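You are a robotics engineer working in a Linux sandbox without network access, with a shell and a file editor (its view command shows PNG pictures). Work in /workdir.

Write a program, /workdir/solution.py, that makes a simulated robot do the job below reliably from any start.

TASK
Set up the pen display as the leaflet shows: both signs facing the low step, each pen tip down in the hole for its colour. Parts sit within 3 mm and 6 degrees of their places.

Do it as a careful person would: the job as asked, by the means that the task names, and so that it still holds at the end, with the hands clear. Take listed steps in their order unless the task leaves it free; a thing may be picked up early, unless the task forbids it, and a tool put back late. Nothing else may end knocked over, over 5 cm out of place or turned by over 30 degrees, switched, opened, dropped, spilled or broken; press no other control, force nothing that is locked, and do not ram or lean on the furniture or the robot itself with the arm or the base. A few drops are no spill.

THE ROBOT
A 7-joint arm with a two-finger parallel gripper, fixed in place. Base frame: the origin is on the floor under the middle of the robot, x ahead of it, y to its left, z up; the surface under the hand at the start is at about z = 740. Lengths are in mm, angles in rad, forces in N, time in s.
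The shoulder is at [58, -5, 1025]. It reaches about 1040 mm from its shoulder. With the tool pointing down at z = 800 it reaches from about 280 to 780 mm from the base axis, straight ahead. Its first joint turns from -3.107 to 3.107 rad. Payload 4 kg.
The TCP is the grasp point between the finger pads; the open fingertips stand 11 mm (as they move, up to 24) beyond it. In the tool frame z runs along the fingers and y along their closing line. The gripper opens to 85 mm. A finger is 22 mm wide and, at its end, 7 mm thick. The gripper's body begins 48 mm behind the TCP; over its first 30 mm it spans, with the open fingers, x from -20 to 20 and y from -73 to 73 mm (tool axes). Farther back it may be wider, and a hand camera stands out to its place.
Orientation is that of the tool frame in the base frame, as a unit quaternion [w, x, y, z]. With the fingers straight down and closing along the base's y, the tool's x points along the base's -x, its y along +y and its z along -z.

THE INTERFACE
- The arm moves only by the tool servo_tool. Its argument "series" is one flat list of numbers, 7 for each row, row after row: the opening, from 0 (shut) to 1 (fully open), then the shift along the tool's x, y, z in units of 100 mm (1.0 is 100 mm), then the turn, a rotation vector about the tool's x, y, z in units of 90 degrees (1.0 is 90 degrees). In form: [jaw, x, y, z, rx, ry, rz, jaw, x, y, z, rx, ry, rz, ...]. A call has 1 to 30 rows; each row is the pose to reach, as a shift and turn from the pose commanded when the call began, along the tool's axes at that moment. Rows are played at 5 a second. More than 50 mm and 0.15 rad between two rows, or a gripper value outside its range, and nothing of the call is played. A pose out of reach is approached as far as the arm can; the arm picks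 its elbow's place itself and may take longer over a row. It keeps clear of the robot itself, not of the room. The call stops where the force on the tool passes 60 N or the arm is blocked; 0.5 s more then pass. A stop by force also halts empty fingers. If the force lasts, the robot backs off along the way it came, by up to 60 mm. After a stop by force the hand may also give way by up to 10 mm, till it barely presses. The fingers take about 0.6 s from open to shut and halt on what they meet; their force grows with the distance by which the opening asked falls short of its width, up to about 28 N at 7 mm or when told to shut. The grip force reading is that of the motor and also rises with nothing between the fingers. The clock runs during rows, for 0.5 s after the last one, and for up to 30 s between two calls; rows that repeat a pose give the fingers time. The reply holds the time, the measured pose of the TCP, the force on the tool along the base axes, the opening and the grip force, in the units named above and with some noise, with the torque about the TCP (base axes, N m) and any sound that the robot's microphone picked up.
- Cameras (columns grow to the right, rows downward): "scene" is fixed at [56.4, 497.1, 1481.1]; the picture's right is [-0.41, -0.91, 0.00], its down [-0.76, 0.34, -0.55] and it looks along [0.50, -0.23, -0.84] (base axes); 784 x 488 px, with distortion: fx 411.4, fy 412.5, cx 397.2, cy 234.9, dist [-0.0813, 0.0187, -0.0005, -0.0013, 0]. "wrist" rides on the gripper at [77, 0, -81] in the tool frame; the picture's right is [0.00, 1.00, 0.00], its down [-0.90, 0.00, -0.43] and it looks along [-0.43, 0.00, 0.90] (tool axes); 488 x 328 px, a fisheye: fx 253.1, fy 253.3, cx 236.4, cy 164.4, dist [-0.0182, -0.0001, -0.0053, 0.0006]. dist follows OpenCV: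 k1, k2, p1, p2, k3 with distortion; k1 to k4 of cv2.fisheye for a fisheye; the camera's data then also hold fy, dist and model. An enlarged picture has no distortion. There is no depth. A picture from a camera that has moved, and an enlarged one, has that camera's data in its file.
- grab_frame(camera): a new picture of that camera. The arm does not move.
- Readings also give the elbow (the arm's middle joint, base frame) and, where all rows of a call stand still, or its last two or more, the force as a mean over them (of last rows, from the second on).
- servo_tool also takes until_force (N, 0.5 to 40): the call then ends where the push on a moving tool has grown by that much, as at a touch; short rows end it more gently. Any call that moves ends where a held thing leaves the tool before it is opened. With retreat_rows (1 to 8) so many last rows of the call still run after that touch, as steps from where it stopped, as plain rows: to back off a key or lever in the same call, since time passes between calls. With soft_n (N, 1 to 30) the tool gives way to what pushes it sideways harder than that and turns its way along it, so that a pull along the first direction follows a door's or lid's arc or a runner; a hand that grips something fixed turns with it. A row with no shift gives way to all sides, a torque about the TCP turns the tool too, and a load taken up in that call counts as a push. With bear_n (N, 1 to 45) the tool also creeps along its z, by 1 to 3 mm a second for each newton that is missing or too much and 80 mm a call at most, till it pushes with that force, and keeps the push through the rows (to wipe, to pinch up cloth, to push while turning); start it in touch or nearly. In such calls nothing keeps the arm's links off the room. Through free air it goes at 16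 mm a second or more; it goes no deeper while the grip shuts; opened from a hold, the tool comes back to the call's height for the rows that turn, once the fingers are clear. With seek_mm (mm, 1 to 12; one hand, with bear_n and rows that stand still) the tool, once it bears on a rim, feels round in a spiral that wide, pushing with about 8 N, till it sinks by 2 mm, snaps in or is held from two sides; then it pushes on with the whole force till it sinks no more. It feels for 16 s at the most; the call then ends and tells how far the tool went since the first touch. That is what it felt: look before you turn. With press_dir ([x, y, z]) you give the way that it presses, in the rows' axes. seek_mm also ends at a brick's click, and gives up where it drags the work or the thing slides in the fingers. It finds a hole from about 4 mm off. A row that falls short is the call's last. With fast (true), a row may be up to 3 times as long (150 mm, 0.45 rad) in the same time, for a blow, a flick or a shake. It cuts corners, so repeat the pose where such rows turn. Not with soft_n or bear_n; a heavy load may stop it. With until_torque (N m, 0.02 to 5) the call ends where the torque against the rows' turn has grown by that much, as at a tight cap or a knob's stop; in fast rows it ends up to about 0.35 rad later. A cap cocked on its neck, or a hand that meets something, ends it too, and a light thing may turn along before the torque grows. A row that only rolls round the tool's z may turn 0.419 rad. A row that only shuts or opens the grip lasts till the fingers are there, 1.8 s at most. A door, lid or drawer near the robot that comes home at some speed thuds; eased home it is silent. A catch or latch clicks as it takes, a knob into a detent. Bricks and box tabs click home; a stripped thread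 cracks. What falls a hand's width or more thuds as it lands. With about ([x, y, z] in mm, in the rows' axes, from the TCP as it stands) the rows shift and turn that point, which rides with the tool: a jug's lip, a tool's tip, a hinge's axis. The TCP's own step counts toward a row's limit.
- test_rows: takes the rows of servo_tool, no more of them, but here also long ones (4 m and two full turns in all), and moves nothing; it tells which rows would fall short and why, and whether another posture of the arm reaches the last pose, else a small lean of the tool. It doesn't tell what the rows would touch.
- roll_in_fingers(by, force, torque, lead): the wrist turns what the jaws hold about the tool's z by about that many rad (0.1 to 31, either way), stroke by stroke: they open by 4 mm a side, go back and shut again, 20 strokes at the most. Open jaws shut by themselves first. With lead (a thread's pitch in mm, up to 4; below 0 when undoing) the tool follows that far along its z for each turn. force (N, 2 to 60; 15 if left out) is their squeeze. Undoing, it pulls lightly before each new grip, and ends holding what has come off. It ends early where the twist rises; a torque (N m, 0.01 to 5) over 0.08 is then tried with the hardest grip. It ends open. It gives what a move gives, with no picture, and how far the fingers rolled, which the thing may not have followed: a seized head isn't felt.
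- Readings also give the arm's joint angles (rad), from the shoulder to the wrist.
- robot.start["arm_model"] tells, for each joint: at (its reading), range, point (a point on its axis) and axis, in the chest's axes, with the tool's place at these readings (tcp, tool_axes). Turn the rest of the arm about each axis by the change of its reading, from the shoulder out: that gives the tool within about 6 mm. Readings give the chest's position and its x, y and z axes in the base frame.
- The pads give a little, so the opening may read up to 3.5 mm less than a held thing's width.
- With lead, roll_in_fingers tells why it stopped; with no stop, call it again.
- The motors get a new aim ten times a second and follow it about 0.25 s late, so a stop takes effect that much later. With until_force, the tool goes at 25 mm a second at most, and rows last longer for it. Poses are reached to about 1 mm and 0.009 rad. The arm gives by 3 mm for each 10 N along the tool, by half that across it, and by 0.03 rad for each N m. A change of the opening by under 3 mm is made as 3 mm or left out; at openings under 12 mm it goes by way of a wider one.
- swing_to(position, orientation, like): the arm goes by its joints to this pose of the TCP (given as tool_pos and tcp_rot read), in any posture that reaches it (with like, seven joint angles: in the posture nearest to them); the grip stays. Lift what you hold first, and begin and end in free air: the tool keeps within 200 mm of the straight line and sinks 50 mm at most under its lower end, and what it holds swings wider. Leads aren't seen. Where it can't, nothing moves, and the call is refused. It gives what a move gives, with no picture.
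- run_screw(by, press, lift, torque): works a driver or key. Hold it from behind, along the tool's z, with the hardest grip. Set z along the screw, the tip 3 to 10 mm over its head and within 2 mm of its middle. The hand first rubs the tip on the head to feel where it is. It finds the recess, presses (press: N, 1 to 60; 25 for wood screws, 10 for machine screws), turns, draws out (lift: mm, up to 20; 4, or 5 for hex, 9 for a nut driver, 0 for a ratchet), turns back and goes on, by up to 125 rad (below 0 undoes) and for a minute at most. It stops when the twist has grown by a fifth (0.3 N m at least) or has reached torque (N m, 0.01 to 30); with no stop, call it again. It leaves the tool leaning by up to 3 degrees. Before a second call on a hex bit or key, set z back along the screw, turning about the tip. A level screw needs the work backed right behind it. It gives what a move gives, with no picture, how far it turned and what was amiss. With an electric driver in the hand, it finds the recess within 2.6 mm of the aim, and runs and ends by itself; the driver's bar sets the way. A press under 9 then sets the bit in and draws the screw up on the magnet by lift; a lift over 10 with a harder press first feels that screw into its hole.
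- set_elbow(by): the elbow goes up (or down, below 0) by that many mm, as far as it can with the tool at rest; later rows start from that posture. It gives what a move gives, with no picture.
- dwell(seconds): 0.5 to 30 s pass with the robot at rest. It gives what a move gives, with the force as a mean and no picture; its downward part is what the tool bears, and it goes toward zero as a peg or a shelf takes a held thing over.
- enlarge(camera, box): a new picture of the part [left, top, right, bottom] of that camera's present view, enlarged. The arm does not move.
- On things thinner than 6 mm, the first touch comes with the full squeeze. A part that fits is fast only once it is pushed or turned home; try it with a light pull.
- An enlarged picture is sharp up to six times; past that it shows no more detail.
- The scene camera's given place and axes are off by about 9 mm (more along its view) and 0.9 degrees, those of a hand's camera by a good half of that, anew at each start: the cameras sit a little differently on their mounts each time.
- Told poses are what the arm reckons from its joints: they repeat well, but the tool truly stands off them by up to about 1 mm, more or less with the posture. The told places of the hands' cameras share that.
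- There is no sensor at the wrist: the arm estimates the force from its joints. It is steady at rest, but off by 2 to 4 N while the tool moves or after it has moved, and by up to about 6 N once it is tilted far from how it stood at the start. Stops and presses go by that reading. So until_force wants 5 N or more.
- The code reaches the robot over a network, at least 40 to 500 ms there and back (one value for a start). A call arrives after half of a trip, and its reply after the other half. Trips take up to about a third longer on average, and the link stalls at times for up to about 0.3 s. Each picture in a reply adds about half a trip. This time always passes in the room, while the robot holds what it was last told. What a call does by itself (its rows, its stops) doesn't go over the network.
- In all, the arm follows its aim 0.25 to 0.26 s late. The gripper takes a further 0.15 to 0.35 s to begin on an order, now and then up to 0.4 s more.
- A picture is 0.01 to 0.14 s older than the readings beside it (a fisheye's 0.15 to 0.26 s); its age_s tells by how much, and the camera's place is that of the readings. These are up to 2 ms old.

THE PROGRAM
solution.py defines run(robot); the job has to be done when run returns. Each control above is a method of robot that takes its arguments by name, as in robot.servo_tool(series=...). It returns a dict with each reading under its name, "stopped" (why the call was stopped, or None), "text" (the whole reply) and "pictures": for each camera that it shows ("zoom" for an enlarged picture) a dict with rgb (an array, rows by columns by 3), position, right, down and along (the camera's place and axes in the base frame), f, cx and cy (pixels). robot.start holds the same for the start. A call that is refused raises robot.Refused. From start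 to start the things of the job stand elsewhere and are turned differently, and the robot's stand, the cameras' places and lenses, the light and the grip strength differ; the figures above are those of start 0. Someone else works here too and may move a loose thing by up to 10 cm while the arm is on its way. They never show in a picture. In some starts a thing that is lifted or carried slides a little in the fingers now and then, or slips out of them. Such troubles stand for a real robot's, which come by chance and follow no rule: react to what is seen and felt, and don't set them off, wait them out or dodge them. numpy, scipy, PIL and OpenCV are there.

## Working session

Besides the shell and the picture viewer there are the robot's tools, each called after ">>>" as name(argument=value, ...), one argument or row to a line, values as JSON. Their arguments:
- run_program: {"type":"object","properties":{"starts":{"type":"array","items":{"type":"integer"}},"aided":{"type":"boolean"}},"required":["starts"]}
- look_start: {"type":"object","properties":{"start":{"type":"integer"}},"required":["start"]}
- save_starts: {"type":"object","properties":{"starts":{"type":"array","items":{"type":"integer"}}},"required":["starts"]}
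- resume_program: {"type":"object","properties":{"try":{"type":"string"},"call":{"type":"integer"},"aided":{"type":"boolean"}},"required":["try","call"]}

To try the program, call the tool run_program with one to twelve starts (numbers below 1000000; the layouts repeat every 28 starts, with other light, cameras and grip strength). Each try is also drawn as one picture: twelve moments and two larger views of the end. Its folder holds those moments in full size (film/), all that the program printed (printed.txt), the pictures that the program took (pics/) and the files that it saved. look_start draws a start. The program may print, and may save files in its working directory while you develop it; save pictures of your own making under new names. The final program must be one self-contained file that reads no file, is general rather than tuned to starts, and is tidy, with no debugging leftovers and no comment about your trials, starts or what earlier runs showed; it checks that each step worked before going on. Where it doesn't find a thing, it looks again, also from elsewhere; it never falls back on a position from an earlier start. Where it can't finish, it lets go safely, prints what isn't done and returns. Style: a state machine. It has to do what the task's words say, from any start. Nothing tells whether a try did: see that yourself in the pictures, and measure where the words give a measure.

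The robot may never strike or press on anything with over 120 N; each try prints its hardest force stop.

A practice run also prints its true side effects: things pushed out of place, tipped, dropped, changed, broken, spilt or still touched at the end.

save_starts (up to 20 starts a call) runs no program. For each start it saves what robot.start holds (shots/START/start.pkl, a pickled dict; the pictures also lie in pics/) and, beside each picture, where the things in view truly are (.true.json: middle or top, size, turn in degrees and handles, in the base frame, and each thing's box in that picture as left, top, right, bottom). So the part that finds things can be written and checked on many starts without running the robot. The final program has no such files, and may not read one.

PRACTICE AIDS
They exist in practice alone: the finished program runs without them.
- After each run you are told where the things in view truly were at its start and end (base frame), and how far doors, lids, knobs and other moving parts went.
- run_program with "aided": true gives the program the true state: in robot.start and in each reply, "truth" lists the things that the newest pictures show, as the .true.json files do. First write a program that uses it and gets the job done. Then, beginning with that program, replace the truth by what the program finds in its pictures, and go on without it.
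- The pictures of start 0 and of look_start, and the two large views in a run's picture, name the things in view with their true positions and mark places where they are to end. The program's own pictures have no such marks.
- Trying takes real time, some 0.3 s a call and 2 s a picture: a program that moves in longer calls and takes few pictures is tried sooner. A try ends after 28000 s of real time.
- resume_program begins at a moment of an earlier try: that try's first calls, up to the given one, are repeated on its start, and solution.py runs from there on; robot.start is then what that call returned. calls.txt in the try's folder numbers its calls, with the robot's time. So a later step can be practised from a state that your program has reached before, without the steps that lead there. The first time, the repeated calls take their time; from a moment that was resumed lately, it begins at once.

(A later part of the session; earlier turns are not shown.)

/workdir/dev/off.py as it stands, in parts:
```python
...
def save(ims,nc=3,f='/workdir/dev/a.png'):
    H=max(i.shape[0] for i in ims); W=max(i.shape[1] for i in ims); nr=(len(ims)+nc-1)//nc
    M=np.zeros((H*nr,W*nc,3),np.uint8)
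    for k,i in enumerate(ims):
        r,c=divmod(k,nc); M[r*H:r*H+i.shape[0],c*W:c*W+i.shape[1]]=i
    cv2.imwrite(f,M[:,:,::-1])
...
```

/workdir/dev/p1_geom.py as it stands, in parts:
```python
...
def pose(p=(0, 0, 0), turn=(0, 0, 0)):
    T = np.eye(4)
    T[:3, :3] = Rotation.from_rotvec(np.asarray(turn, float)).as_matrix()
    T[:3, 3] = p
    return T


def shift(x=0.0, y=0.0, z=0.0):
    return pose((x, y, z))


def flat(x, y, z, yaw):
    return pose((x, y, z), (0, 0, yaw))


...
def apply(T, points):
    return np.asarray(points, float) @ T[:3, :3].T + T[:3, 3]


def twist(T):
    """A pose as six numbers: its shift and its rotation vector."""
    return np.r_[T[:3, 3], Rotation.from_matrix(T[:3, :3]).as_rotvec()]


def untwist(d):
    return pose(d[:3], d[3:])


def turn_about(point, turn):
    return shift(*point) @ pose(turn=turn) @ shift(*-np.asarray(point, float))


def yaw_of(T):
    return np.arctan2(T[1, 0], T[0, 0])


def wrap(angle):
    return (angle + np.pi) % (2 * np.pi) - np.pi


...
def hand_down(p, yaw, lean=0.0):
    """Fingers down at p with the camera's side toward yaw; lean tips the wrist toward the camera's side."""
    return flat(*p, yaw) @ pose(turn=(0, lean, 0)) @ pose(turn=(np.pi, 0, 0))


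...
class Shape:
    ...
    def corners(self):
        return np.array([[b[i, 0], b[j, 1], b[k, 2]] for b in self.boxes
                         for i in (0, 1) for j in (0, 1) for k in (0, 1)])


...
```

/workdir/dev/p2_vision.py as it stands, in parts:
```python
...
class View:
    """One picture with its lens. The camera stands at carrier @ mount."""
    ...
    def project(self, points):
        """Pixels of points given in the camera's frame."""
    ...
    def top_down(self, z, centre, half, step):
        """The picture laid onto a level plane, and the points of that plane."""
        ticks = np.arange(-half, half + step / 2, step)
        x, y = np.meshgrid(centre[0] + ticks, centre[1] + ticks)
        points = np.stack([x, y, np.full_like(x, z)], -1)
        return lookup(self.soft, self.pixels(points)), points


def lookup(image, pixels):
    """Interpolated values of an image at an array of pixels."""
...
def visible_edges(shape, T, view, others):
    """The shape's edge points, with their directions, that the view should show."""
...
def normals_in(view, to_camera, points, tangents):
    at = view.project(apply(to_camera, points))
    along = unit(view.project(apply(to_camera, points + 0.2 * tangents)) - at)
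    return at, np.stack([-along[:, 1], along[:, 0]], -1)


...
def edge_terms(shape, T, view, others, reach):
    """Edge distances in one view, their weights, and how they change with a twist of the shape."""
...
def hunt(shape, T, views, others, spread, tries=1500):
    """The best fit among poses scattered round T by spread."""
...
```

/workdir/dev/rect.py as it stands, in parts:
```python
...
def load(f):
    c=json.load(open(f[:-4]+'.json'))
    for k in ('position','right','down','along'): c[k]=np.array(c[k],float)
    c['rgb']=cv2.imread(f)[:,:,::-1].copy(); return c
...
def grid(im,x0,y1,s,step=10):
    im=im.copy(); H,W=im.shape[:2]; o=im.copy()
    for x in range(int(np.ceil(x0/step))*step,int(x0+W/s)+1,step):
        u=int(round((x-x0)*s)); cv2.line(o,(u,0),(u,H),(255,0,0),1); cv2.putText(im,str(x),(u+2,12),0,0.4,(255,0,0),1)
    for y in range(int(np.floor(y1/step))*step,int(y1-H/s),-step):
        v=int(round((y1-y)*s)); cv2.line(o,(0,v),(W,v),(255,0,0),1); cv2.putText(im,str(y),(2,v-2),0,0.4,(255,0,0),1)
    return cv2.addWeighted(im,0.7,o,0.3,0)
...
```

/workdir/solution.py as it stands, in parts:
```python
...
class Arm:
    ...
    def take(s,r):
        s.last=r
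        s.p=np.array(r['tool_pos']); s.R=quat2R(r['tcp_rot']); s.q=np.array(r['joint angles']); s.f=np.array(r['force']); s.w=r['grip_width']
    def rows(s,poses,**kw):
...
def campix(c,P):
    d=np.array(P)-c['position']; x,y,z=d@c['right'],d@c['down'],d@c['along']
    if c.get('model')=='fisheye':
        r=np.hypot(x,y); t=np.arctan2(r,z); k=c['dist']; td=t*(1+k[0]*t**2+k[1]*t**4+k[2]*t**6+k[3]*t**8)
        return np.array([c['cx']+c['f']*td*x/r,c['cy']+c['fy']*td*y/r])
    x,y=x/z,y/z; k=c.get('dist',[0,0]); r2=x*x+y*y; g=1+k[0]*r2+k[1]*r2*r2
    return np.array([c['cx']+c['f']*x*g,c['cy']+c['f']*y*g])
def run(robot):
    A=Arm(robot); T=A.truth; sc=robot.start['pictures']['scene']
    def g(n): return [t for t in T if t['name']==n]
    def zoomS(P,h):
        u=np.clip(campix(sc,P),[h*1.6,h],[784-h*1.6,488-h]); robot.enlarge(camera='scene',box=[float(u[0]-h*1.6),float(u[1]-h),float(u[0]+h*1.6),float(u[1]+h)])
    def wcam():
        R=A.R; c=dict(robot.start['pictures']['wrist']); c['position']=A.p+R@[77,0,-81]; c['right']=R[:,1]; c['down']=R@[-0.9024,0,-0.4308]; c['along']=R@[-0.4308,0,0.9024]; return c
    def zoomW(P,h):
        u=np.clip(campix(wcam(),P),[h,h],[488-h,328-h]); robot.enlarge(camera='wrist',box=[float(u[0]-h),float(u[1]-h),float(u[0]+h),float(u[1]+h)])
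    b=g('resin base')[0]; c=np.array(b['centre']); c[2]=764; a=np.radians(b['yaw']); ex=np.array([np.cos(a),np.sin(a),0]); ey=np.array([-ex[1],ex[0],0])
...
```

```bash
cd /workdir/dev; cat > p3_arm.py <<'E'

# ---------------------------------------------------------------- arm and cameras

class Trouble(Exception):
    """A step did not work out."""


def reading_pose(reply):
    w, x, y, z = reply["tcp_rot"]
    return pose(reply["tool_pos"], Rotation.from_quat([x, y, z, w]).as_rotvec())


def camera_pose(picture):
    axes = np.array([picture["right"], picture["down"], picture["along"]], float).T
    return pose(picture["position"], Rotation.from_matrix(axes).as_rotvec())


class Arm:
    """Moves the tool to poses in the base frame. aim is where the tool would stand if nothing pushed it."""

    def __init__(self, robot):
        self.robot = robot
        self.jaw = 1.0
        self.note(robot.start)
        self.aim = self.pose

    def note(self, reply):
        self.reply = reply
        self.pose = reading_pose(reply)
        self.width = float(reply["grip_width"])
        self.force = np.array(reply["force"], float)
        self.joints = np.array(reply["joint angles"], float)

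    def series(self, poses):
        back, rows = inv(self.aim), []
        for T in poses:
            d = twist(back @ T)
            rows += [self.jaw, *d[:3] / 100, *d[3:] / (np.pi / 2)]
        return [float(v) for v in rows]

    def play(self, poses, touching=False, **options):
        """Runs through the poses. Tells whether the last one was reached without a stop."""
        for k in range(0, len(poses), 20):
            part = poses[k:k + 20]
            self.note(self.robot.servo_tool(series=self.series(part), **options))
            stopped = bool(self.reply["stopped"])
            self.aim = part[-1] if touching and not stopped else self.pose
            if stopped:
                return False
        return True

    def line(self, goal, step=25.0, start=None):
        start = self.aim if start is None else start
        turn = Rotation.from_matrix(goal[:3, :3] @ start[:3, :3].T).as_rotvec()
        way = goal[:3, 3] - start[:3, 3]
        n = int(max(1, np.ceil(np.linalg.norm(way) / step), np.ceil(np.linalg.norm(turn) / 0.12)))
        return [shift(*way * k / n) @ turn_about(start[:3, 3], turn * k / n) @ start for k in range(1, n + 1)]

    def move(self, goal, step=25.0, **options):
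        return self.play(self.line(goal, step) + [goal], **options)

    def settle(self, goal, tolerance=0.2):
        """Moves to the goal and takes out what is left of the error."""
        for _ in range(5):
            self.move(goal, step=12)
            error = twist(inv(goal) @ self.pose)
            if np.linalg.norm(error[:3]) + 40 * np.linalg.norm(error[3:]) < tolerance + 0.1:
                break

    def open_to(self, width):
        self.jaw = float(np.clip(width / 85, 0, 1))
        self.play([self.aim] * 3, touching=True)

    def roll_at(self, goal):
        """The wrist's roll at the goal, with the camera facing away from the robot as zero."""
        return wrap(yaw_of(goal) - np.arctan2(goal[1, 3], goal[0, 3]))

    def swing(self, goal, step=35.0):
        """Poses round the robot to the goal, turning the hand the way that keeps the wrist in its range."""
        start = self.aim
        (r0, a0), (r1, a1) = ((np.hypot(T[0, 3], T[1, 3]), np.arctan2(T[1, 3], T[0, 3])) for T in (start, goal))
        roll = self.joints[6] + wrap(self.roll_at(start) - self.joints[6])
        slack = np.clip(self.joints[6] - roll, -0.3, 0.3)
        spin = wrap(self.roll_at(goal) + slack) - slack - roll + wrap(a1 - a0)
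        if abs(spin) > 5.5 and abs(roll + wrap(spin) - wrap(a1 - a0)) < np.pi + 0.15:
            spin = wrap(spin)
        tilt = twist(inv(flat(0, 0, 0, spin) @ start) @ goal)[3:]
        way = np.linalg.norm(goal[:3, 3] - start[:3, 3])
        n = int(max(1, np.ceil(1.1 * way / step), np.ceil((abs(spin) + np.linalg.norm(tilt)) / 0.135)))
        poses = []
        for s in np.arange(1, n + 1) / n:
            T = flat(0, 0, 0, spin * s) @ start @ pose(turn=tilt * s)
            r, a = r0 + (r1 - r0) * s, a0 + wrap(a1 - a0) * s
            T[:3, 3] = r * np.cos(a), r * np.sin(a), start[2, 3] + (goal[2, 3] - start[2, 3]) * s
            poses.append(T)
        return poses


class Eyes:
    """Takes pictures and keeps the hand camera's true place on the hand."""

    def __init__(self, robot, arm):
        self.robot, self.arm = robot, arm
        first = robot.start["pictures"]["wrist"]
        self.told_mount = inv(arm.pose) @ camera_pose(first)
        self.mount = self.told_mount
        self.lens = self.hand_view(first)

    def hand_view(self, picture):
        return View(picture, camera_pose(picture) @ inv(self.told_mount), self.mount, self.arm.width)

    def wide(self):
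        return self.hand_view(self.robot.grab_frame(camera="wrist")["pictures"]["wrist"])

    def scene(self):
        picture = self.robot.grab_frame(camera="scene")["pictures"]["scene"]
        return View(picture, np.eye(4), camera_pose(picture))

    def close(self, points, margin=8):
        """An enlarged picture of the hand camera that holds these points."""
        pixels = self.lens.project(apply(inv(self.arm.pose @ self.mount), points))
        size = np.array(self.lens.valid.shape[::-1], float)
        low, high = np.clip(pixels.min(0) - margin, 0, size), np.clip(pixels.max(0) + margin, 0, size)
        half = np.clip((high - low) / 2, 40, 150)
        middle = np.clip((low + high) / 2, half, size - half)
        box = [float(v) for v in (*(middle - half), *(middle + half))]
        return self.hand_view(self.robot.enlarge(camera="wrist", box=box)["pictures"]["zoom"])


def calibrate(views, poses, mount):
    """The hand camera's mount and the base's pose that agree best with all views of the base.

    poses holds the base as fitted to each view alone."""
    readings = []
    for view, T in zip(views, poses):
        offsets, weights, _, points = edge_terms(BASE, T, view, [], 1.5)
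        at, normals = normals_in(view, inv(view.camera) @ T, *visible_edges(BASE, T, view, []))
        readings.append((view, points, at + offsets[:, None] * normals, normals, weights))
    start = flat(*np.mean([T[:2, 3] for T in poses], 0), TABLE_Z + 24, yaw_of(poses[0]))
    weights = np.concatenate([r[4] for r in readings])
    spread = np.array([5, 5, 5, 0.012, 0.012, 0.012, 20, 20, 0.15, 1e-4, 1e-4, 0.1])

    def misses(x):
        base, eye = start @ untwist(x[6:]), mount @ untwist(x[:6])
        return np.concatenate([((view.project(apply(inv(view.carrier @ eye) @ base, points)) - seen) * normals).sum(1)
                               for view, points, seen, normals, _ in readings])

    x = np.zeros(12)
    for scale in (100, 10, 3, 1.5, 1, 1, 1):
        miss = misses(x)
        slopes = np.stack([(misses(x + 1e-5 * axis) - miss) / 1e-5 for axis in np.eye(12)], -1)
        w = 0.1 * weights / (1 + (miss / scale) ** 2)
        x -= np.linalg.solve((slopes.T * w) @ slopes + np.diag(spread ** -2.0), (slopes.T * w) @ miss + x / spread ** 2)
    return mount @ untwist(x[:6]), start @ untwist(x[6:]), float(np.percentile(np.abs(misses(x)[weights > 0.2]), 85))

E
cat > x_run.py <<'E'
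import pickle, time
np.set_printoptions(precision=3,suppress=True,linewidth=170)
def run(robot):
    A=Arm(robot); E=Eyes(robot,A); t0=time.time()
    tr=robot.start['truth']; log={}
    def keep(n,v): log[n]=(v.lens,v.carrier,v.width); return v
    def P(t,z): return flat(t['centre'][0],t['centre'][1],z,np.radians(t['yaw']))
    g=lambda n:[t for t in tr if t['name']==n]
    def go(T):
        ok=A.play(A.swing(T)+[T]*2); print(ok,A.reply['stopped'],twist(inv(T)@A.pose),A.joints,A.reply['t'])
    B=P(g('resin base')[0],764); az=np.arctan2(B[1,3],B[0,3])
    A.move(shift(0,0,1100-A.pose[2,3])@A.pose)
    V=[];Z=[];F=[];G=[]
    for k,(z,y,l) in enumerate(((1100,2.1,0),(1100,0,0),(1100,-2.1,0),(900,-2.1,0),(900,0,0),(900,2.1,0))):
        go(hand_down([B[0,3],B[1,3],z],az+y,l))
        v=keep(f'cw{k}',E.wide()); f=hunt(BASE,B,[v],[],[6,6,4,.01,.01,.02]); V.append(v); F.append(f.T)
        v=keep(f'cz{k}',E.close(apply(B,BASE.corners()))); f2=hunt(BASE,B,[v],[],[6,6,4,.01,.01,.02]); Z.append(v); G.append(f2.T)
        print(f.share,f2.share,twist(inv(f.T)@f2.T))
    for v,f in ((V,F),(Z,G)):
        m,B2,res=calibrate(v,f,E.mount); print('cal',twist(inv(E.mount)@m),twist(B2),res)
    E.mount=m; log['mount']=m; log['B']=B2; log['told']=E.told_mount
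    T=A.pose@pose((3,2,5))
    for k in range(5):
        A.move(T); print('settle',twist(inv(T)@A.pose))
    for k in range(4):
        T=T@shift(0,0.3); A.aim=T@shift(0,-0.3); A.move(T); print('step',twist(inv(T)@A.pose))
    A.move(shift(0,0,1050-A.pose[2,3])@A.pose)
    Q=P(g('price sign')[0],758)@shift(0,-40); log['Q']=Q
    go(hand_down([*apply(Q,[0,0,0])[:2],1050],yaw_of(Q)-np.pi/2)); keep('q0',E.wide()); keep('q0z',E.close(apply(Q,PEN_BOARD.corners())))
    go(hand_down([*apply(Q,[0,-70,0])[:2],1000],yaw_of(Q))); keep('q1',E.wide()); keep('q1z',E.close(apply(Q,[[-90,-120,0],[90,-20,145],[-90,-20,145],[90,-120,145],[90,-120,0]])))
    R=P(g('riser block')[0],758)
    A.move(shift(0,0,1100-A.pose[2,3])@A.pose)
    go(hand_down([R[0,3],R[1,3],1100],np.arctan2(R[1,3],R[0,3])+2.5)); keep('p0',E.wide())
    c=(apply(Q,[0,330,0])+apply(Q,[-300,330,0]))/2
    c=apply(Q,[-290,90,0])
    go(hand_down([c[0],c[1],1100],yaw_of(Q)-np.pi/2,0.3)); keep('l0',E.wide())
    robot.enlarge(camera='wrist',box=[100,40,380,260])
    pickle.dump(log,open('log.pkl','wb')); print('real',time.time()-t0)
E
cat > mk.sh <<'E'
#!/bin/bash
cd /workdir/dev; cat p[0-9]_*.py $1 > ../solution.py; python3 -m py_compile ../solution.py
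E
chmod +x mk.sh; ./mk.sh x_run.py
```

```text
(no output)
```

>>> run_program(
  starts=[0,5,21],
  aided=true,
)

```text
start 0: the program ran to its end; ended at 75 s after 44 calls; force stops 0; side effects: none; picture: runs/009_start0/film.png
truly, at the start (base frame, mm): resin base middle [396.0, 83.0, 752.0], turned -9.0 degrees; stepped side middle [545.0, 426.0, 846.0], turned -105.0 degrees; stepped side middle [526.0, 354.0, 846.0], turned -105.0 degrees; riser block middle [526.0, 273.0, 777.0], turned 54.0 degrees; pen rail middle [367.0, 396.0, 770.0], turned -105.0 degrees; pen rail middle [422.0, 382.0, 770.0], turned -105.0 degrees; header sign middle [570.0, -180.0, 775.0], turned -90.0 degrees; price sign middle [505.0, -180.0, 766.0], turned -90.0 degrees; green click pen middle [365.0, -239.0, 830.0], turned -90.0 degrees; blue click pen middle [425.0, -179.0, 830.0], turned -90.0 degrees; purple click pen middle [364.0, -121.0, 830.0], turned -90.0 degrees; red click pen middle [424.0, -241.0, 830.0], turned -90.0 degrees; gold click pen middle [425.0, -119.0, 830.0], turned -90.0 degrees; pink click pen middle [365.0, -179.0, 830.0], turned -90.0 degrees; stand parts board middle [472.0, 368.0, 753.0], turned -105.0 degrees; pen display leaflet middle [773.0, 195.0, 873.0], turned -89.0 degrees
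truly, at the end (base frame, mm): resin base middle [396.0, 83.0, 752.0], turned -9.0 degrees; stepped side middle [545.0, 426.0, 846.0], turned -105.0 degrees; stepped side middle [526.0, 354.0, 846.0], turned -105.0 degrees; riser block middle [526.0, 273.0, 777.0], turned 54.0 degrees; pen rail middle [367.0, 396.0, 770.0], turned -105.0 degrees; pen rail middle [422.0, 382.0, 770.0], turned -105.0 degrees; header sign middle [570.0, -180.0, 775.0], turned -90.0 degrees; price sign middle [505.0, -180.0, 766.0], turned -90.0 degrees; green click pen middle [365.0, -239.0, 830.0], turned -90.0 degrees; blue click pen middle [425.0, -179.0, 830.0], turned -90.0 degrees; purple click pen middle [364.0, -121.0, 830.0], turned -90.0 degrees; red click pen middle [424.0, -241.0, 830.0], turned -90.0 degrees; gold click pen middle [425.0, -119.0, 830.0], turned -90.0 degrees; pink click pen middle [365.0, -179.0, 830.0], turned -90.0 degrees; pen display leaflet middle [773.0, 195.0, 873.0], turned -89.0 degrees; stand parts board middle [472.0, 368.0, 753.0], turned -105.0 degrees
True None [-0.544  0.452  0.5   -0.001 -0.002  0.003] [-0.4    0.127 -0.73   1.585  0.087  1.461  1.97 ] 4.3
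0.9588607594936709 0.9936708860759493 [ 1.012  0.088 -0.103  0.002 -0.004 -0.   ]
True None [-0.216  0.057  0.     0.002 -0.002  0.002] [-0.201  0.106 -0.492  1.587  0.049  1.464 -0.091] 9.9
0.9651898734177216 0.9936708860759493 [-0.396 -1.112 -0.623 -0.004  0.002  0.001]
True None [ 0.031 -0.221 -0.2    0.     0.    -0.004] [-0.04   0.093 -0.311  1.592  0.03   1.461 -2.159] 15.4
0.9256329113924051 0.9731012658227848 [-0.544  0.956 -0.104  0.004  0.004  0.   ]
True None [ 0.     0.316  0.3   -0.002 -0.001  0.001] [-0.026  0.314 -0.332  2.04   0.138  0.81  -2.283] 19.2
0.9563106796116505 0.9822294022617124 [-0.275  0.44   0.021  0.002  0.     0.   ]
True None [ 0.35   0.278  0.    -0.002 -0.004 -0.004] [-0.422  0.435 -0.878  2.025  0.435  0.88  -0.487] 24.7
0.981418918918919 0.9983844911147012 [-0.158 -0.377 -0.177 -0.003  0.     0.001]
True None [ 0.498  0.046 -0.6   -0.002 -0.005  0.003] [-0.653  0.764 -1.429  2.026  0.853  1.154  1.147] 30.2
0.9702479338842975 0.9809220985691574 [ 0.326  0.204  0.03   0.    -0.002  0.001]
cal [ 0.43  -4.322  2.322  0.002 -0.004 -0.002] [395.116  83.685 764.004   0.      0.     -0.166] 0.47915712488877227
cal [ 0.498 -4.083  2.161  0.004 -0.005 -0.004] [395.113  83.783 764.004   0.      0.     -0.165] 0.36837592404221425
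settle [ 0.068 -0.756  0.086  0.    -0.     0.003]
settle [-0.423  0.686 -0.007  0.     0.     0.   ]
settle [ 0.327  0.151 -0.113  0.     0.     0.   ]
settle [-0.133 -0.533  0.088  0.    -0.     0.003]
settle [ 0.544  0.21   0.186 -0.     0.    -0.008]
step [ 0.47  -0.157  0.186 -0.     0.    -0.006]
step [-0.78   0.034  0.094 -0.     0.    -0.006]
step [-0.713 -0.34   0.094 -0.     0.    -0.006]
step [-0.386  0.192  0.094 -0.     0.    -0.006]
True None [ 0.8   -0.3   -0.1    0.002  0.002  0.002] [-0.574  0.339 -0.218  1.442  0.077  1.37  -2.793] 55.2
True None [-0.2    0.1    0.3    0.001  0.007 -0.003] [-0.906  0.26  -0.522  1.752  0.147  1.162 -1.227] 59.5
True None [-1.694  0.177  0.1   -0.004  0.002  0.007] [ 0.094  0.848 -1.365  0.871  0.878  1.883  1.97 ] 70.9
True None [-0.045 -0.2   -0.823  0.004 -0.003 -0.003] [-0.525  0.723 -1.614  1.407  0.984  1.552  2.19 ] 73.7
real 83.10117077827454

start 5: the program ran to its end; ended at 80 s after 44 calls; force stops 0; side effects: none; picture: runs/009_start5/film.png
truly, at the start (base frame, mm): resin base middle [359.0, 425.0, 752.0], turned 88.0 degrees; stepped side middle [85.0, 668.0, 846.0], turned -41.0 degrees; stepped side middle [141.0, 619.0, 846.0], turned -41.0 degrees; riser block middle [197.0, 576.0, 777.0], turned 49.0 degrees; pen rail middle [34.0, 494.0, 770.0], turned -41.0 degrees; pen rail middle [72.0, 538.0, 770.0], turned -41.0 degrees; header sign middle [601.0, 276.0, 775.0], turned -45.0 degrees; price sign middle [555.0, 230.0, 766.0], turned -45.0 degrees; green click pen middle [497.0, 89.0, 830.0], turned -45.0 degrees; blue click pen middle [497.0, 174.0, 830.0], turned -45.0 degrees; purple click pen middle [414.0, 172.0, 830.0], turned -45.0 degrees; red click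 pen middle [541.0, 129.0, 830.0], turned -45.0 degrees; gold click pen middle [455.0, 216.0, 830.0], turned -45.0 degrees; pink click pen middle [455.0, 131.0, 830.0], turned -45.0 degrees; pen and sign board middle [527.0, 202.0, 769.0], turned -45.0 degrees
truly, at the end (base frame, mm): resin base middle [359.0, 425.0, 752.0], turned 88.0 degrees; stepped side middle [85.0, 668.0, 846.0], turned -41.0 degrees; stepped side middle [141.0, 619.0, 846.0], turned -41.0 degrees; riser block middle [197.0, 576.0, 777.0], turned 49.0 degrees; pen rail middle [34.0, 494.0, 770.0], turned -41.0 degrees; pen rail middle [72.0, 538.0, 770.0], turned -41.0 degrees; header sign middle [601.0, 276.0, 775.0], turned -45.0 degrees; price sign middle [555.0, 230.0, 766.0], turned -45.0 degrees; green click pen middle [497.0, 89.0, 830.0], turned -45.0 degrees; blue click pen middle [497.0, 174.0, 830.0], turned -45.0 degrees; purple click pen middle [414.0, 172.0, 830.0], turned -45.0 degrees; red click pen middle [541.0, 129.0, 830.0], turned -45.0 degrees; gold click pen middle [455.0, 216.0, 830.0], turned -45.0 degrees; pink click pen middle [455.0, 131.0, 830.0], turned -45.0 degrees; pen display leaflet middle [576.0, 591.0, 873.0], turned -42.0 degrees
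True None [-0.557  0.3    0.2    0.002 -0.     0.002] [ 0.646  0.59  -0.665  0.983  0.353  1.67   1.78 ] 4.5
0.9572784810126582 1.0 [ 0.71  -1.001 -0.19   0.008 -0.001  0.   ]
True None [-0.37   0.182  0.4    0.001 -0.002  0.   ] [ 0.846  0.524 -0.215  0.997  0.105  1.632 -0.157] 10.5
0.9604430379746836 0.9841772151898734 [-1.244 -0.131  0.114 -0.004 -0.005  0.   ]
True None [-0.128  0.061 -0.1    0.003  0.    -0.002] [ 1.068  0.508  0.216  1.012 -0.103  1.627 -2.112] 16.4
0.9335443037974683 1.0 [ 0.565  1.111  0.073 -0.001  0.005  0.001]
True None [-0.328  0.627 -0.1    0.003  0.    -0.004] [ 1.075  0.625  0.194  1.475 -0.127  1.052 -2.082] 20.5
0.9744897959183674 0.9983739837398374 [ 0.282  0.34  -0.044  0.001  0.002  0.001]
True None [ 0.253 -0.475  0.2    0.003 -0.005  0.005] [ 0.756  0.66  -0.337  1.449  0.229  1.075 -0.272] 26.4
0.975 0.9841772151898734 [-0.589 -0.073  0.035 -0.001 -0.002 -0.   ]
True None [-0.394  0.069  0.    -0.002 -0.002 -0.002] [ 0.497  0.789 -0.848  1.445  0.614  1.183  1.539] 32.2
0.9871794871794872 0.9903846153846154 [ 0.454 -0.403  0.107  0.001 -0.001  0.   ]
cal [-2.435 -0.169  2.018 -0.017  0.001  0.001] [358.697 425.225 764.002   0.     -0.      1.542] 0.4509888720109264
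cal [-2.456 -0.032  1.845 -0.015 -0.    -0.002] [358.757 425.23  764.003   0.     -0.      1.544] 0.3881641939581493
settle [ 0.307  0.061 -0.302  0.    -0.     0.002]
settle [ 0.192 -0.021 -0.402  0.    -0.     0.002]
settle [-1.057 -0.214  0.8    0.    -0.     0.002]
settle [ 0.011  0.112 -0.601 -0.     0.    -0.008]
settle [ 0.095 -0.006  0.699  0.    -0.     0.002]
step [ 0.095 -0.306  0.599  0.    -0.     0.002]
step [ 0.095 -0.606  0.599  0.    -0.     0.002]
step [ 0.095 -0.906  0.599  0.    -0.     0.002]
step [ 0.757 -0.305  0.399  0.     0.     0.   ]
True None [-0.261  0.     0.3    0.002  0.001 -0.   ] [ 0.592  0.49   0.321  1.215 -0.15   1.459 -2.644] 58.4
True None [ 0.     0.026  0.4    0.004  0.    -0.004] [ 0.347  0.361  0.002  1.566 -0.003  1.213 -1.126] 63.1
True None [ 0.022  0.5    0.1   -0.001  0.002 -0.001] [ 1.133  0.845 -0.853  0.545  0.634  1.89   2.185] 75.2
True None [ 0.885 -0.51  -0.274 -0.003 -0.001  0.002] [ 0.464  0.585 -1.025  1.19   0.661  1.365  2.529] 78.3
real 90.77301859855652

start 21: the program ran to its end; ended at 76 s after 46 calls; force stops 0; side effects: none; picture: runs/009_start21/film.png
truly, at the start (base frame, mm): resin base middle [483.0, 320.0, 752.0], turned 33.0 degrees; stepped side middle [218.0, 581.0, 846.0], turned -48.0 degrees; stepped side middle [269.0, 526.0, 846.0], turned -48.0 degrees; riser block middle [367.0, 466.0, 777.0], turned 171.0 degrees; pen rail middle [147.0, 415.0, 770.0], turned -48.0 degrees; pen rail middle [190.0, 454.0, 770.0], turned -48.0 degrees; header sign middle [708.0, 169.0, 775.0], turned -50.0 degrees; price sign middle [658.0, 127.0, 766.0], turned -50.0 degrees; green click pen middle [589.0, -8.0, 830.0], turned -50.0 degrees; blue click pen middle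 [596.0, 76.0, 830.0], turned -50.0 degrees; purple click pen middle [512.0, 81.0, 830.0], turned -50.0 degrees; red click pen middle [636.0, 28.0, 830.0], turned -50.0 degrees; gold click pen middle [557.0, 122.0, 830.0], turned -50.0 degrees; pink click pen middle [550.0, 38.0, 830.0], turned -50.0 degrees; pen and sign board middle [628.0, 101.0, 769.0], turned -50.0 degrees
truly, at the end (base frame, mm): resin base middle [483.0, 320.0, 752.0], turned 33.0 degrees; stepped side middle [218.0, 581.0, 846.0], turned -48.0 degrees; stepped side middle [269.0, 526.0, 846.0], turned -48.0 degrees; riser block middle [367.0, 466.0, 777.0], turned 171.0 degrees; pen rail middle [147.0, 415.0, 770.0], turned -48.0 degrees; pen rail middle [190.0, 454.0, 770.0], turned -48.0 degrees; header sign middle [708.0, 169.0, 775.0], turned -50.0 degrees; price sign middle [658.0, 127.0, 766.0], turned -50.0 degrees; green click pen middle [589.0, -8.0, 830.0], turned -50.0 degrees; blue click pen middle [596.0, 76.0, 830.0], turned -50.0 degrees; purple click pen middle [512.0, 81.0, 830.0], turned -50.0 degrees; red click pen middle [636.0, 28.0, 830.0], turned -50.0 degrees; gold click pen middle [557.0, 122.0, 830.0], turned -50.0 degrees; pink click pen middle [550.0, 38.0, 830.0], turned -50.0 degrees; pen display leaflet middle [719.0, 444.0, 873.0], turned -46.0 degrees
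True None [-0.402 -0.137 -0.5   -0.006 -0.001  0.001] [ 0.38   0.595 -0.576  0.944  0.311  1.669  1.84 ] 12.6
0.930379746835443 0.995253164556962 [ 1.273 -0.49  -1.562  0.    -0.002  0.001]
True None [ 0.332 -0.14   0.2   -0.004  0.001  0.003] [ 0.586  0.55  -0.131  0.946  0.073  1.651 -0.108] 17.6
0.754746835443038 0.9984177215189873 [-1.177 -0.977 -3.616 -0.002  0.003 -0.001]
True None [-0.011  0.2    0.3    0.004 -0.001  0.002] [ 0.792  0.541  0.3    0.969 -0.154  1.649 -2.061] 22.7
0.819620253164557 0.9683544303797469 [-0.119  1.195 -1.598  0.001  0.    -0.   ]
True None [ 0.427  1.326 -0.7   -0.004 -0.002  0.002] [ 0.803  0.653  0.272  1.429 -0.19   1.087 -2.012] 26.0
0.9240506329113924 0.990506329113924 [-0.133  0.572 -0.235  0.001 -0.     0.001]
True None [ 0.167  0.11   0.2   -0.003 -0.003 -0.001] [ 0.501  0.67  -0.253  1.41   0.18   1.086 -0.199] 31.0
0.9177215189873418 1.0 [-0.319 -0.512 -0.295 -0.002  0.002  0.001]
True None [-0.224 -0.002 -0.1   -0.001  0.002 -0.002] [ 0.232  0.784 -0.77   1.403  0.559  1.178  1.621] 36.1
0.9904610492845787 0.9936708860759493 [ 0.385 -0.2   -0.25  -0.001 -0.001 -0.   ]
cal [-4.059 -0.034 -8.84  -0.005 -0.001  0.002] [483.016 320.278 763.992   0.      0.      0.565] 0.5919321080372338
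cal [-3.369  0.539 -9.164 -0.002 -0.005  0.006] [482.926 320.162 763.988   0.      0.      0.56 ] 0.537583831397799
settle [ 0.101 -0.189 -0.09   0.     0.     0.   ]
settle [ 0.102 -0.188 -0.19  -0.002 -0.001 -0.   ]
settle [0.496 0.62  0.012 0.    0.    0.   ]
settle [-0.389 -0.507  0.509  0.     0.     0.   ]
settle [ 0.453  0.306  0.312 -0.002 -0.001 -0.   ]
step [0.453 0.006 0.412 0.    0.    0.   ]
step [ 0.453 -0.294  0.412 -0.002 -0.001 -0.   ]
step [-0.36   0.248  0.311  0.     0.     0.   ]
step [0.304 0.625 0.414 0.    0.    0.   ]
True None [ 0.089 -0.171  0.1    0.003 -0.001 -0.004] [ 0.309  0.674  0.319  0.894 -0.197  1.595 -2.501] 58.8
True None [-0.349  0.406 -0.4    0.001 -0.003  0.003] [ 0.096  0.529 -0.014  1.295  0.003  1.318 -0.983] 62.7
True None [ 0.181 -0.676 -0.1   -0.002 -0.002  0.001] [ 0.67   0.749 -0.918  0.791  0.588  1.792  2.115] 72.8
True None [-0.437 -0.243  0.135 -0.001 -0.002  0.005] [ 0.197  0.642 -1.061  1.119  0.672  1.381  2.724] 75.2
real 90.34605073928833
```

```bash
cd /workdir; cat runs/009_start0/printed.txt
```

```text
True None [-0.544  0.452  0.5   -0.001 -0.002  0.003] [-0.4    0.127 -0.73   1.585  0.087  1.461  1.97 ] 4.3
0.9588607594936709 0.9936708860759493 [ 1.012  0.088 -0.103  0.002 -0.004 -0.   ]
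True None [-0.216  0.057  0.     0.002 -0.002  0.002] [-0.201  0.106 -0.492  1.587  0.049  1.464 -0.091] 9.9
0.9651898734177216 0.9936708860759493 [-0.396 -1.112 -0.623 -0.004  0.002  0.001]
True None [ 0.031 -0.221 -0.2    0.     0.    -0.004] [-0.04   0.093 -0.311  1.592  0.03   1.461 -2.159] 15.4
0.9256329113924051 0.9731012658227848 [-0.544  0.956 -0.104  0.004  0.004  0.   ]
True None [ 0.     0.316  0.3   -0.002 -0.001  0.001] [-0.026  0.314 -0.332  2.04   0.138  0.81  -2.283] 19.2
0.9563106796116505 0.9822294022617124 [-0.275  0.44   0.021  0.002  0.     0.   ]
True None [ 0.35   0.278  0.    -0.002 -0.004 -0.004] [-0.422  0.435 -0.878  2.025  0.435  0.88  -0.487] 24.7
0.981418918918919 0.9983844911147012 [-0.158 -0.377 -0.177 -0.003  0.     0.001]
True None [ 0.498  0.046 -0.6   -0.002 -0.005  0.003] [-0.653  0.764 -1.429  2.026  0.853  1.154  1.147] 30.2
0.9702479338842975 0.9809220985691574 [ 0.326  0.204  0.03   0.    -0.002  0.001]
cal [ 0.43  -4.322  2.322  0.002 -0.004 -0.002] [395.116  83.685 764.004   0.      0.     -0.166] 0.47915712488877227
cal [ 0.498 -4.083  2.161  0.004 -0.005 -0.004] [395.113  83.783 764.004   0.      0.     -0.165] 0.36837592404221425
settle [ 0.068 -0.756  0.086  0.    -0.     0.003]
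settle [-0.423  0.686 -0.007  0.     0.     0.   ]
settle [ 0.327  0.151 -0.113  0.     0.     0.   ]
settle [-0.133 -0.533  0.088  0.    -0.     0.003]
settle [ 0.544  0.21   0.186 -0.     0.    -0.008]
step [ 0.47  -0.157  0.186 -0.     0.    -0.006]
step [-0.78   0.034  0.094 -0.     0.    -0.006]
step [-0.713 -0.34   0.094 -0.     0.    -0.006]
step [-0.386  0.192  0.094 -0.     0.    -0.006]
True None [ 0.8   -0.3   -0.1    0.002  0.002  0.002] [-0.574  0.339 -0.218  1.442  0.077  1.37  -2.793] 55.2
True None [-0.2    0.1    0.3    0.001  0.007 -0.003] [-0.906  0.26  -0.522  1.752  0.147  1.162 -1.227] 59.5
True None [-1.694  0.177  0.1   -0.004  0.002  0.007] [ 0.094  0.848 -1.365  0.871  0.878  1.883  1.97 ] 70.9
True None [-0.045 -0.2   -0.823  0.004 -0.003 -0.003] [-0.525  0.723 -1.614  1.407  0.984  1.552  2.19 ] 73.7
real 83.10117077827454
```

```bash
cd /workdir/dev; ls ../runs/009_start0/; cat > t.py <<'E'
from off import *
ims=[]
for s in (0,5,21):
    L=pickle.load(open(f'/workdir/runs/009_start{s}/log.pkl','rb'))
    V=lambda n: View(L[n][0],L[n][1],L['mount'],L[n][2])
    ims.append(cv2.imread(sorted(glob.glob(f'/workdir/runs/009_start{s}/pics/*zoom.png'))[-1])[::-1,::-1,::-1])
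    # offset between fisheye and zoom
    for k in (0,3,4):
        w,z=V(f'cw{k}'),V(f'cz{k}'); l=z.lens
        u,v=np.meshgrid(np.arange(488.),np.arange(488.))
        P=np.stack([(u-l['cx'])/l['f'],(v-l['cy'])/l['f'],np.ones_like(u)],-1)*300
        a=lookup(w.rgb,w.project(P)).mean(2); b=cv2.GaussianBlur(z.rgb.mean(2),(0,0),l['f']/253*0.6)
        f=lambda i:(i-cv2.GaussianBlur(i,(0,0),8)).astype(np.float32)
        M=np.eye(2,3,dtype=np.float32); cc,M=cv2.findTransformECC(f(b),f(a),M,cv2.MOTION_AFFINE)
        print(s,k,'zoom',round(l['f']/253.1,2),'shift',(M@[244,244,1]-244),M[:,:2].ravel(),round(cc,2))
    if s==0:
        Q=L['Q']
        for n in ('q0z','q1z'):
            v=V(n); f=hunt(PEN_BOARD,Q,[v],[],[3,3,.3,.001,.001,.02]); print(twist(f.T))
        import rect
        im,pl=V('q0z').top_down(798,Q[:2,3]+[-40,0],110,0.33)
        rk=rect.grid(im.astype(np.uint8)[::-1],-150,110,1/0.33)
        q1=V('q1z').rgb.astype(np.uint8)
save(ims+[rk,q1,V('p0').rgb.astype(np.uint8)],3)
E
python3 t.py
```

```text
calls.txt
film
film.png
log.pkl
pics
printed.txt
solution.py
0 0 zoom 2.24 shift [-1.16  -1.293] [ 1.005 -0.003 -0.005  1.006] 0.86
0 3 zoom 1.39 shift [-0.502 -0.538] [ 1.001 -0.001  0.     1.003] 0.92
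0 4 zoom 1.46 shift [-0.177 -0.578] [ 1.004 -0.002  0.002  1.001] 0.91
[ 464.519 -178.862  757.796   -0.       0.      -1.573]
[ 464.996 -179.302  757.979   -0.      -0.      -1.573]
5 0 zoom 2.53 shift [-1.158 -1.324] [ 1.002 -0.003 -0.003  1.004] 0.89
5 3 zoom 1.45 shift [-0.685 -0.366] [1.    0.001 0.    1.   ] 0.92
5 4 zoom 1.23 shift [-0.552 -0.552] [1.002 0.001 0.    1.001] 0.93
21 0 zoom 2.19 shift [-1.356 -1.079] [ 1.001 -0.003 -0.002  1.005] 0.77
21 3 zoom 1.17 shift [-0.498 -0.427] [1.    0.001 0.001 1.001] 0.86
21 4 zoom 1.65 shift [-0.929 -0.621] [ 1.002  0.    -0.001  1.001] 0.9
```

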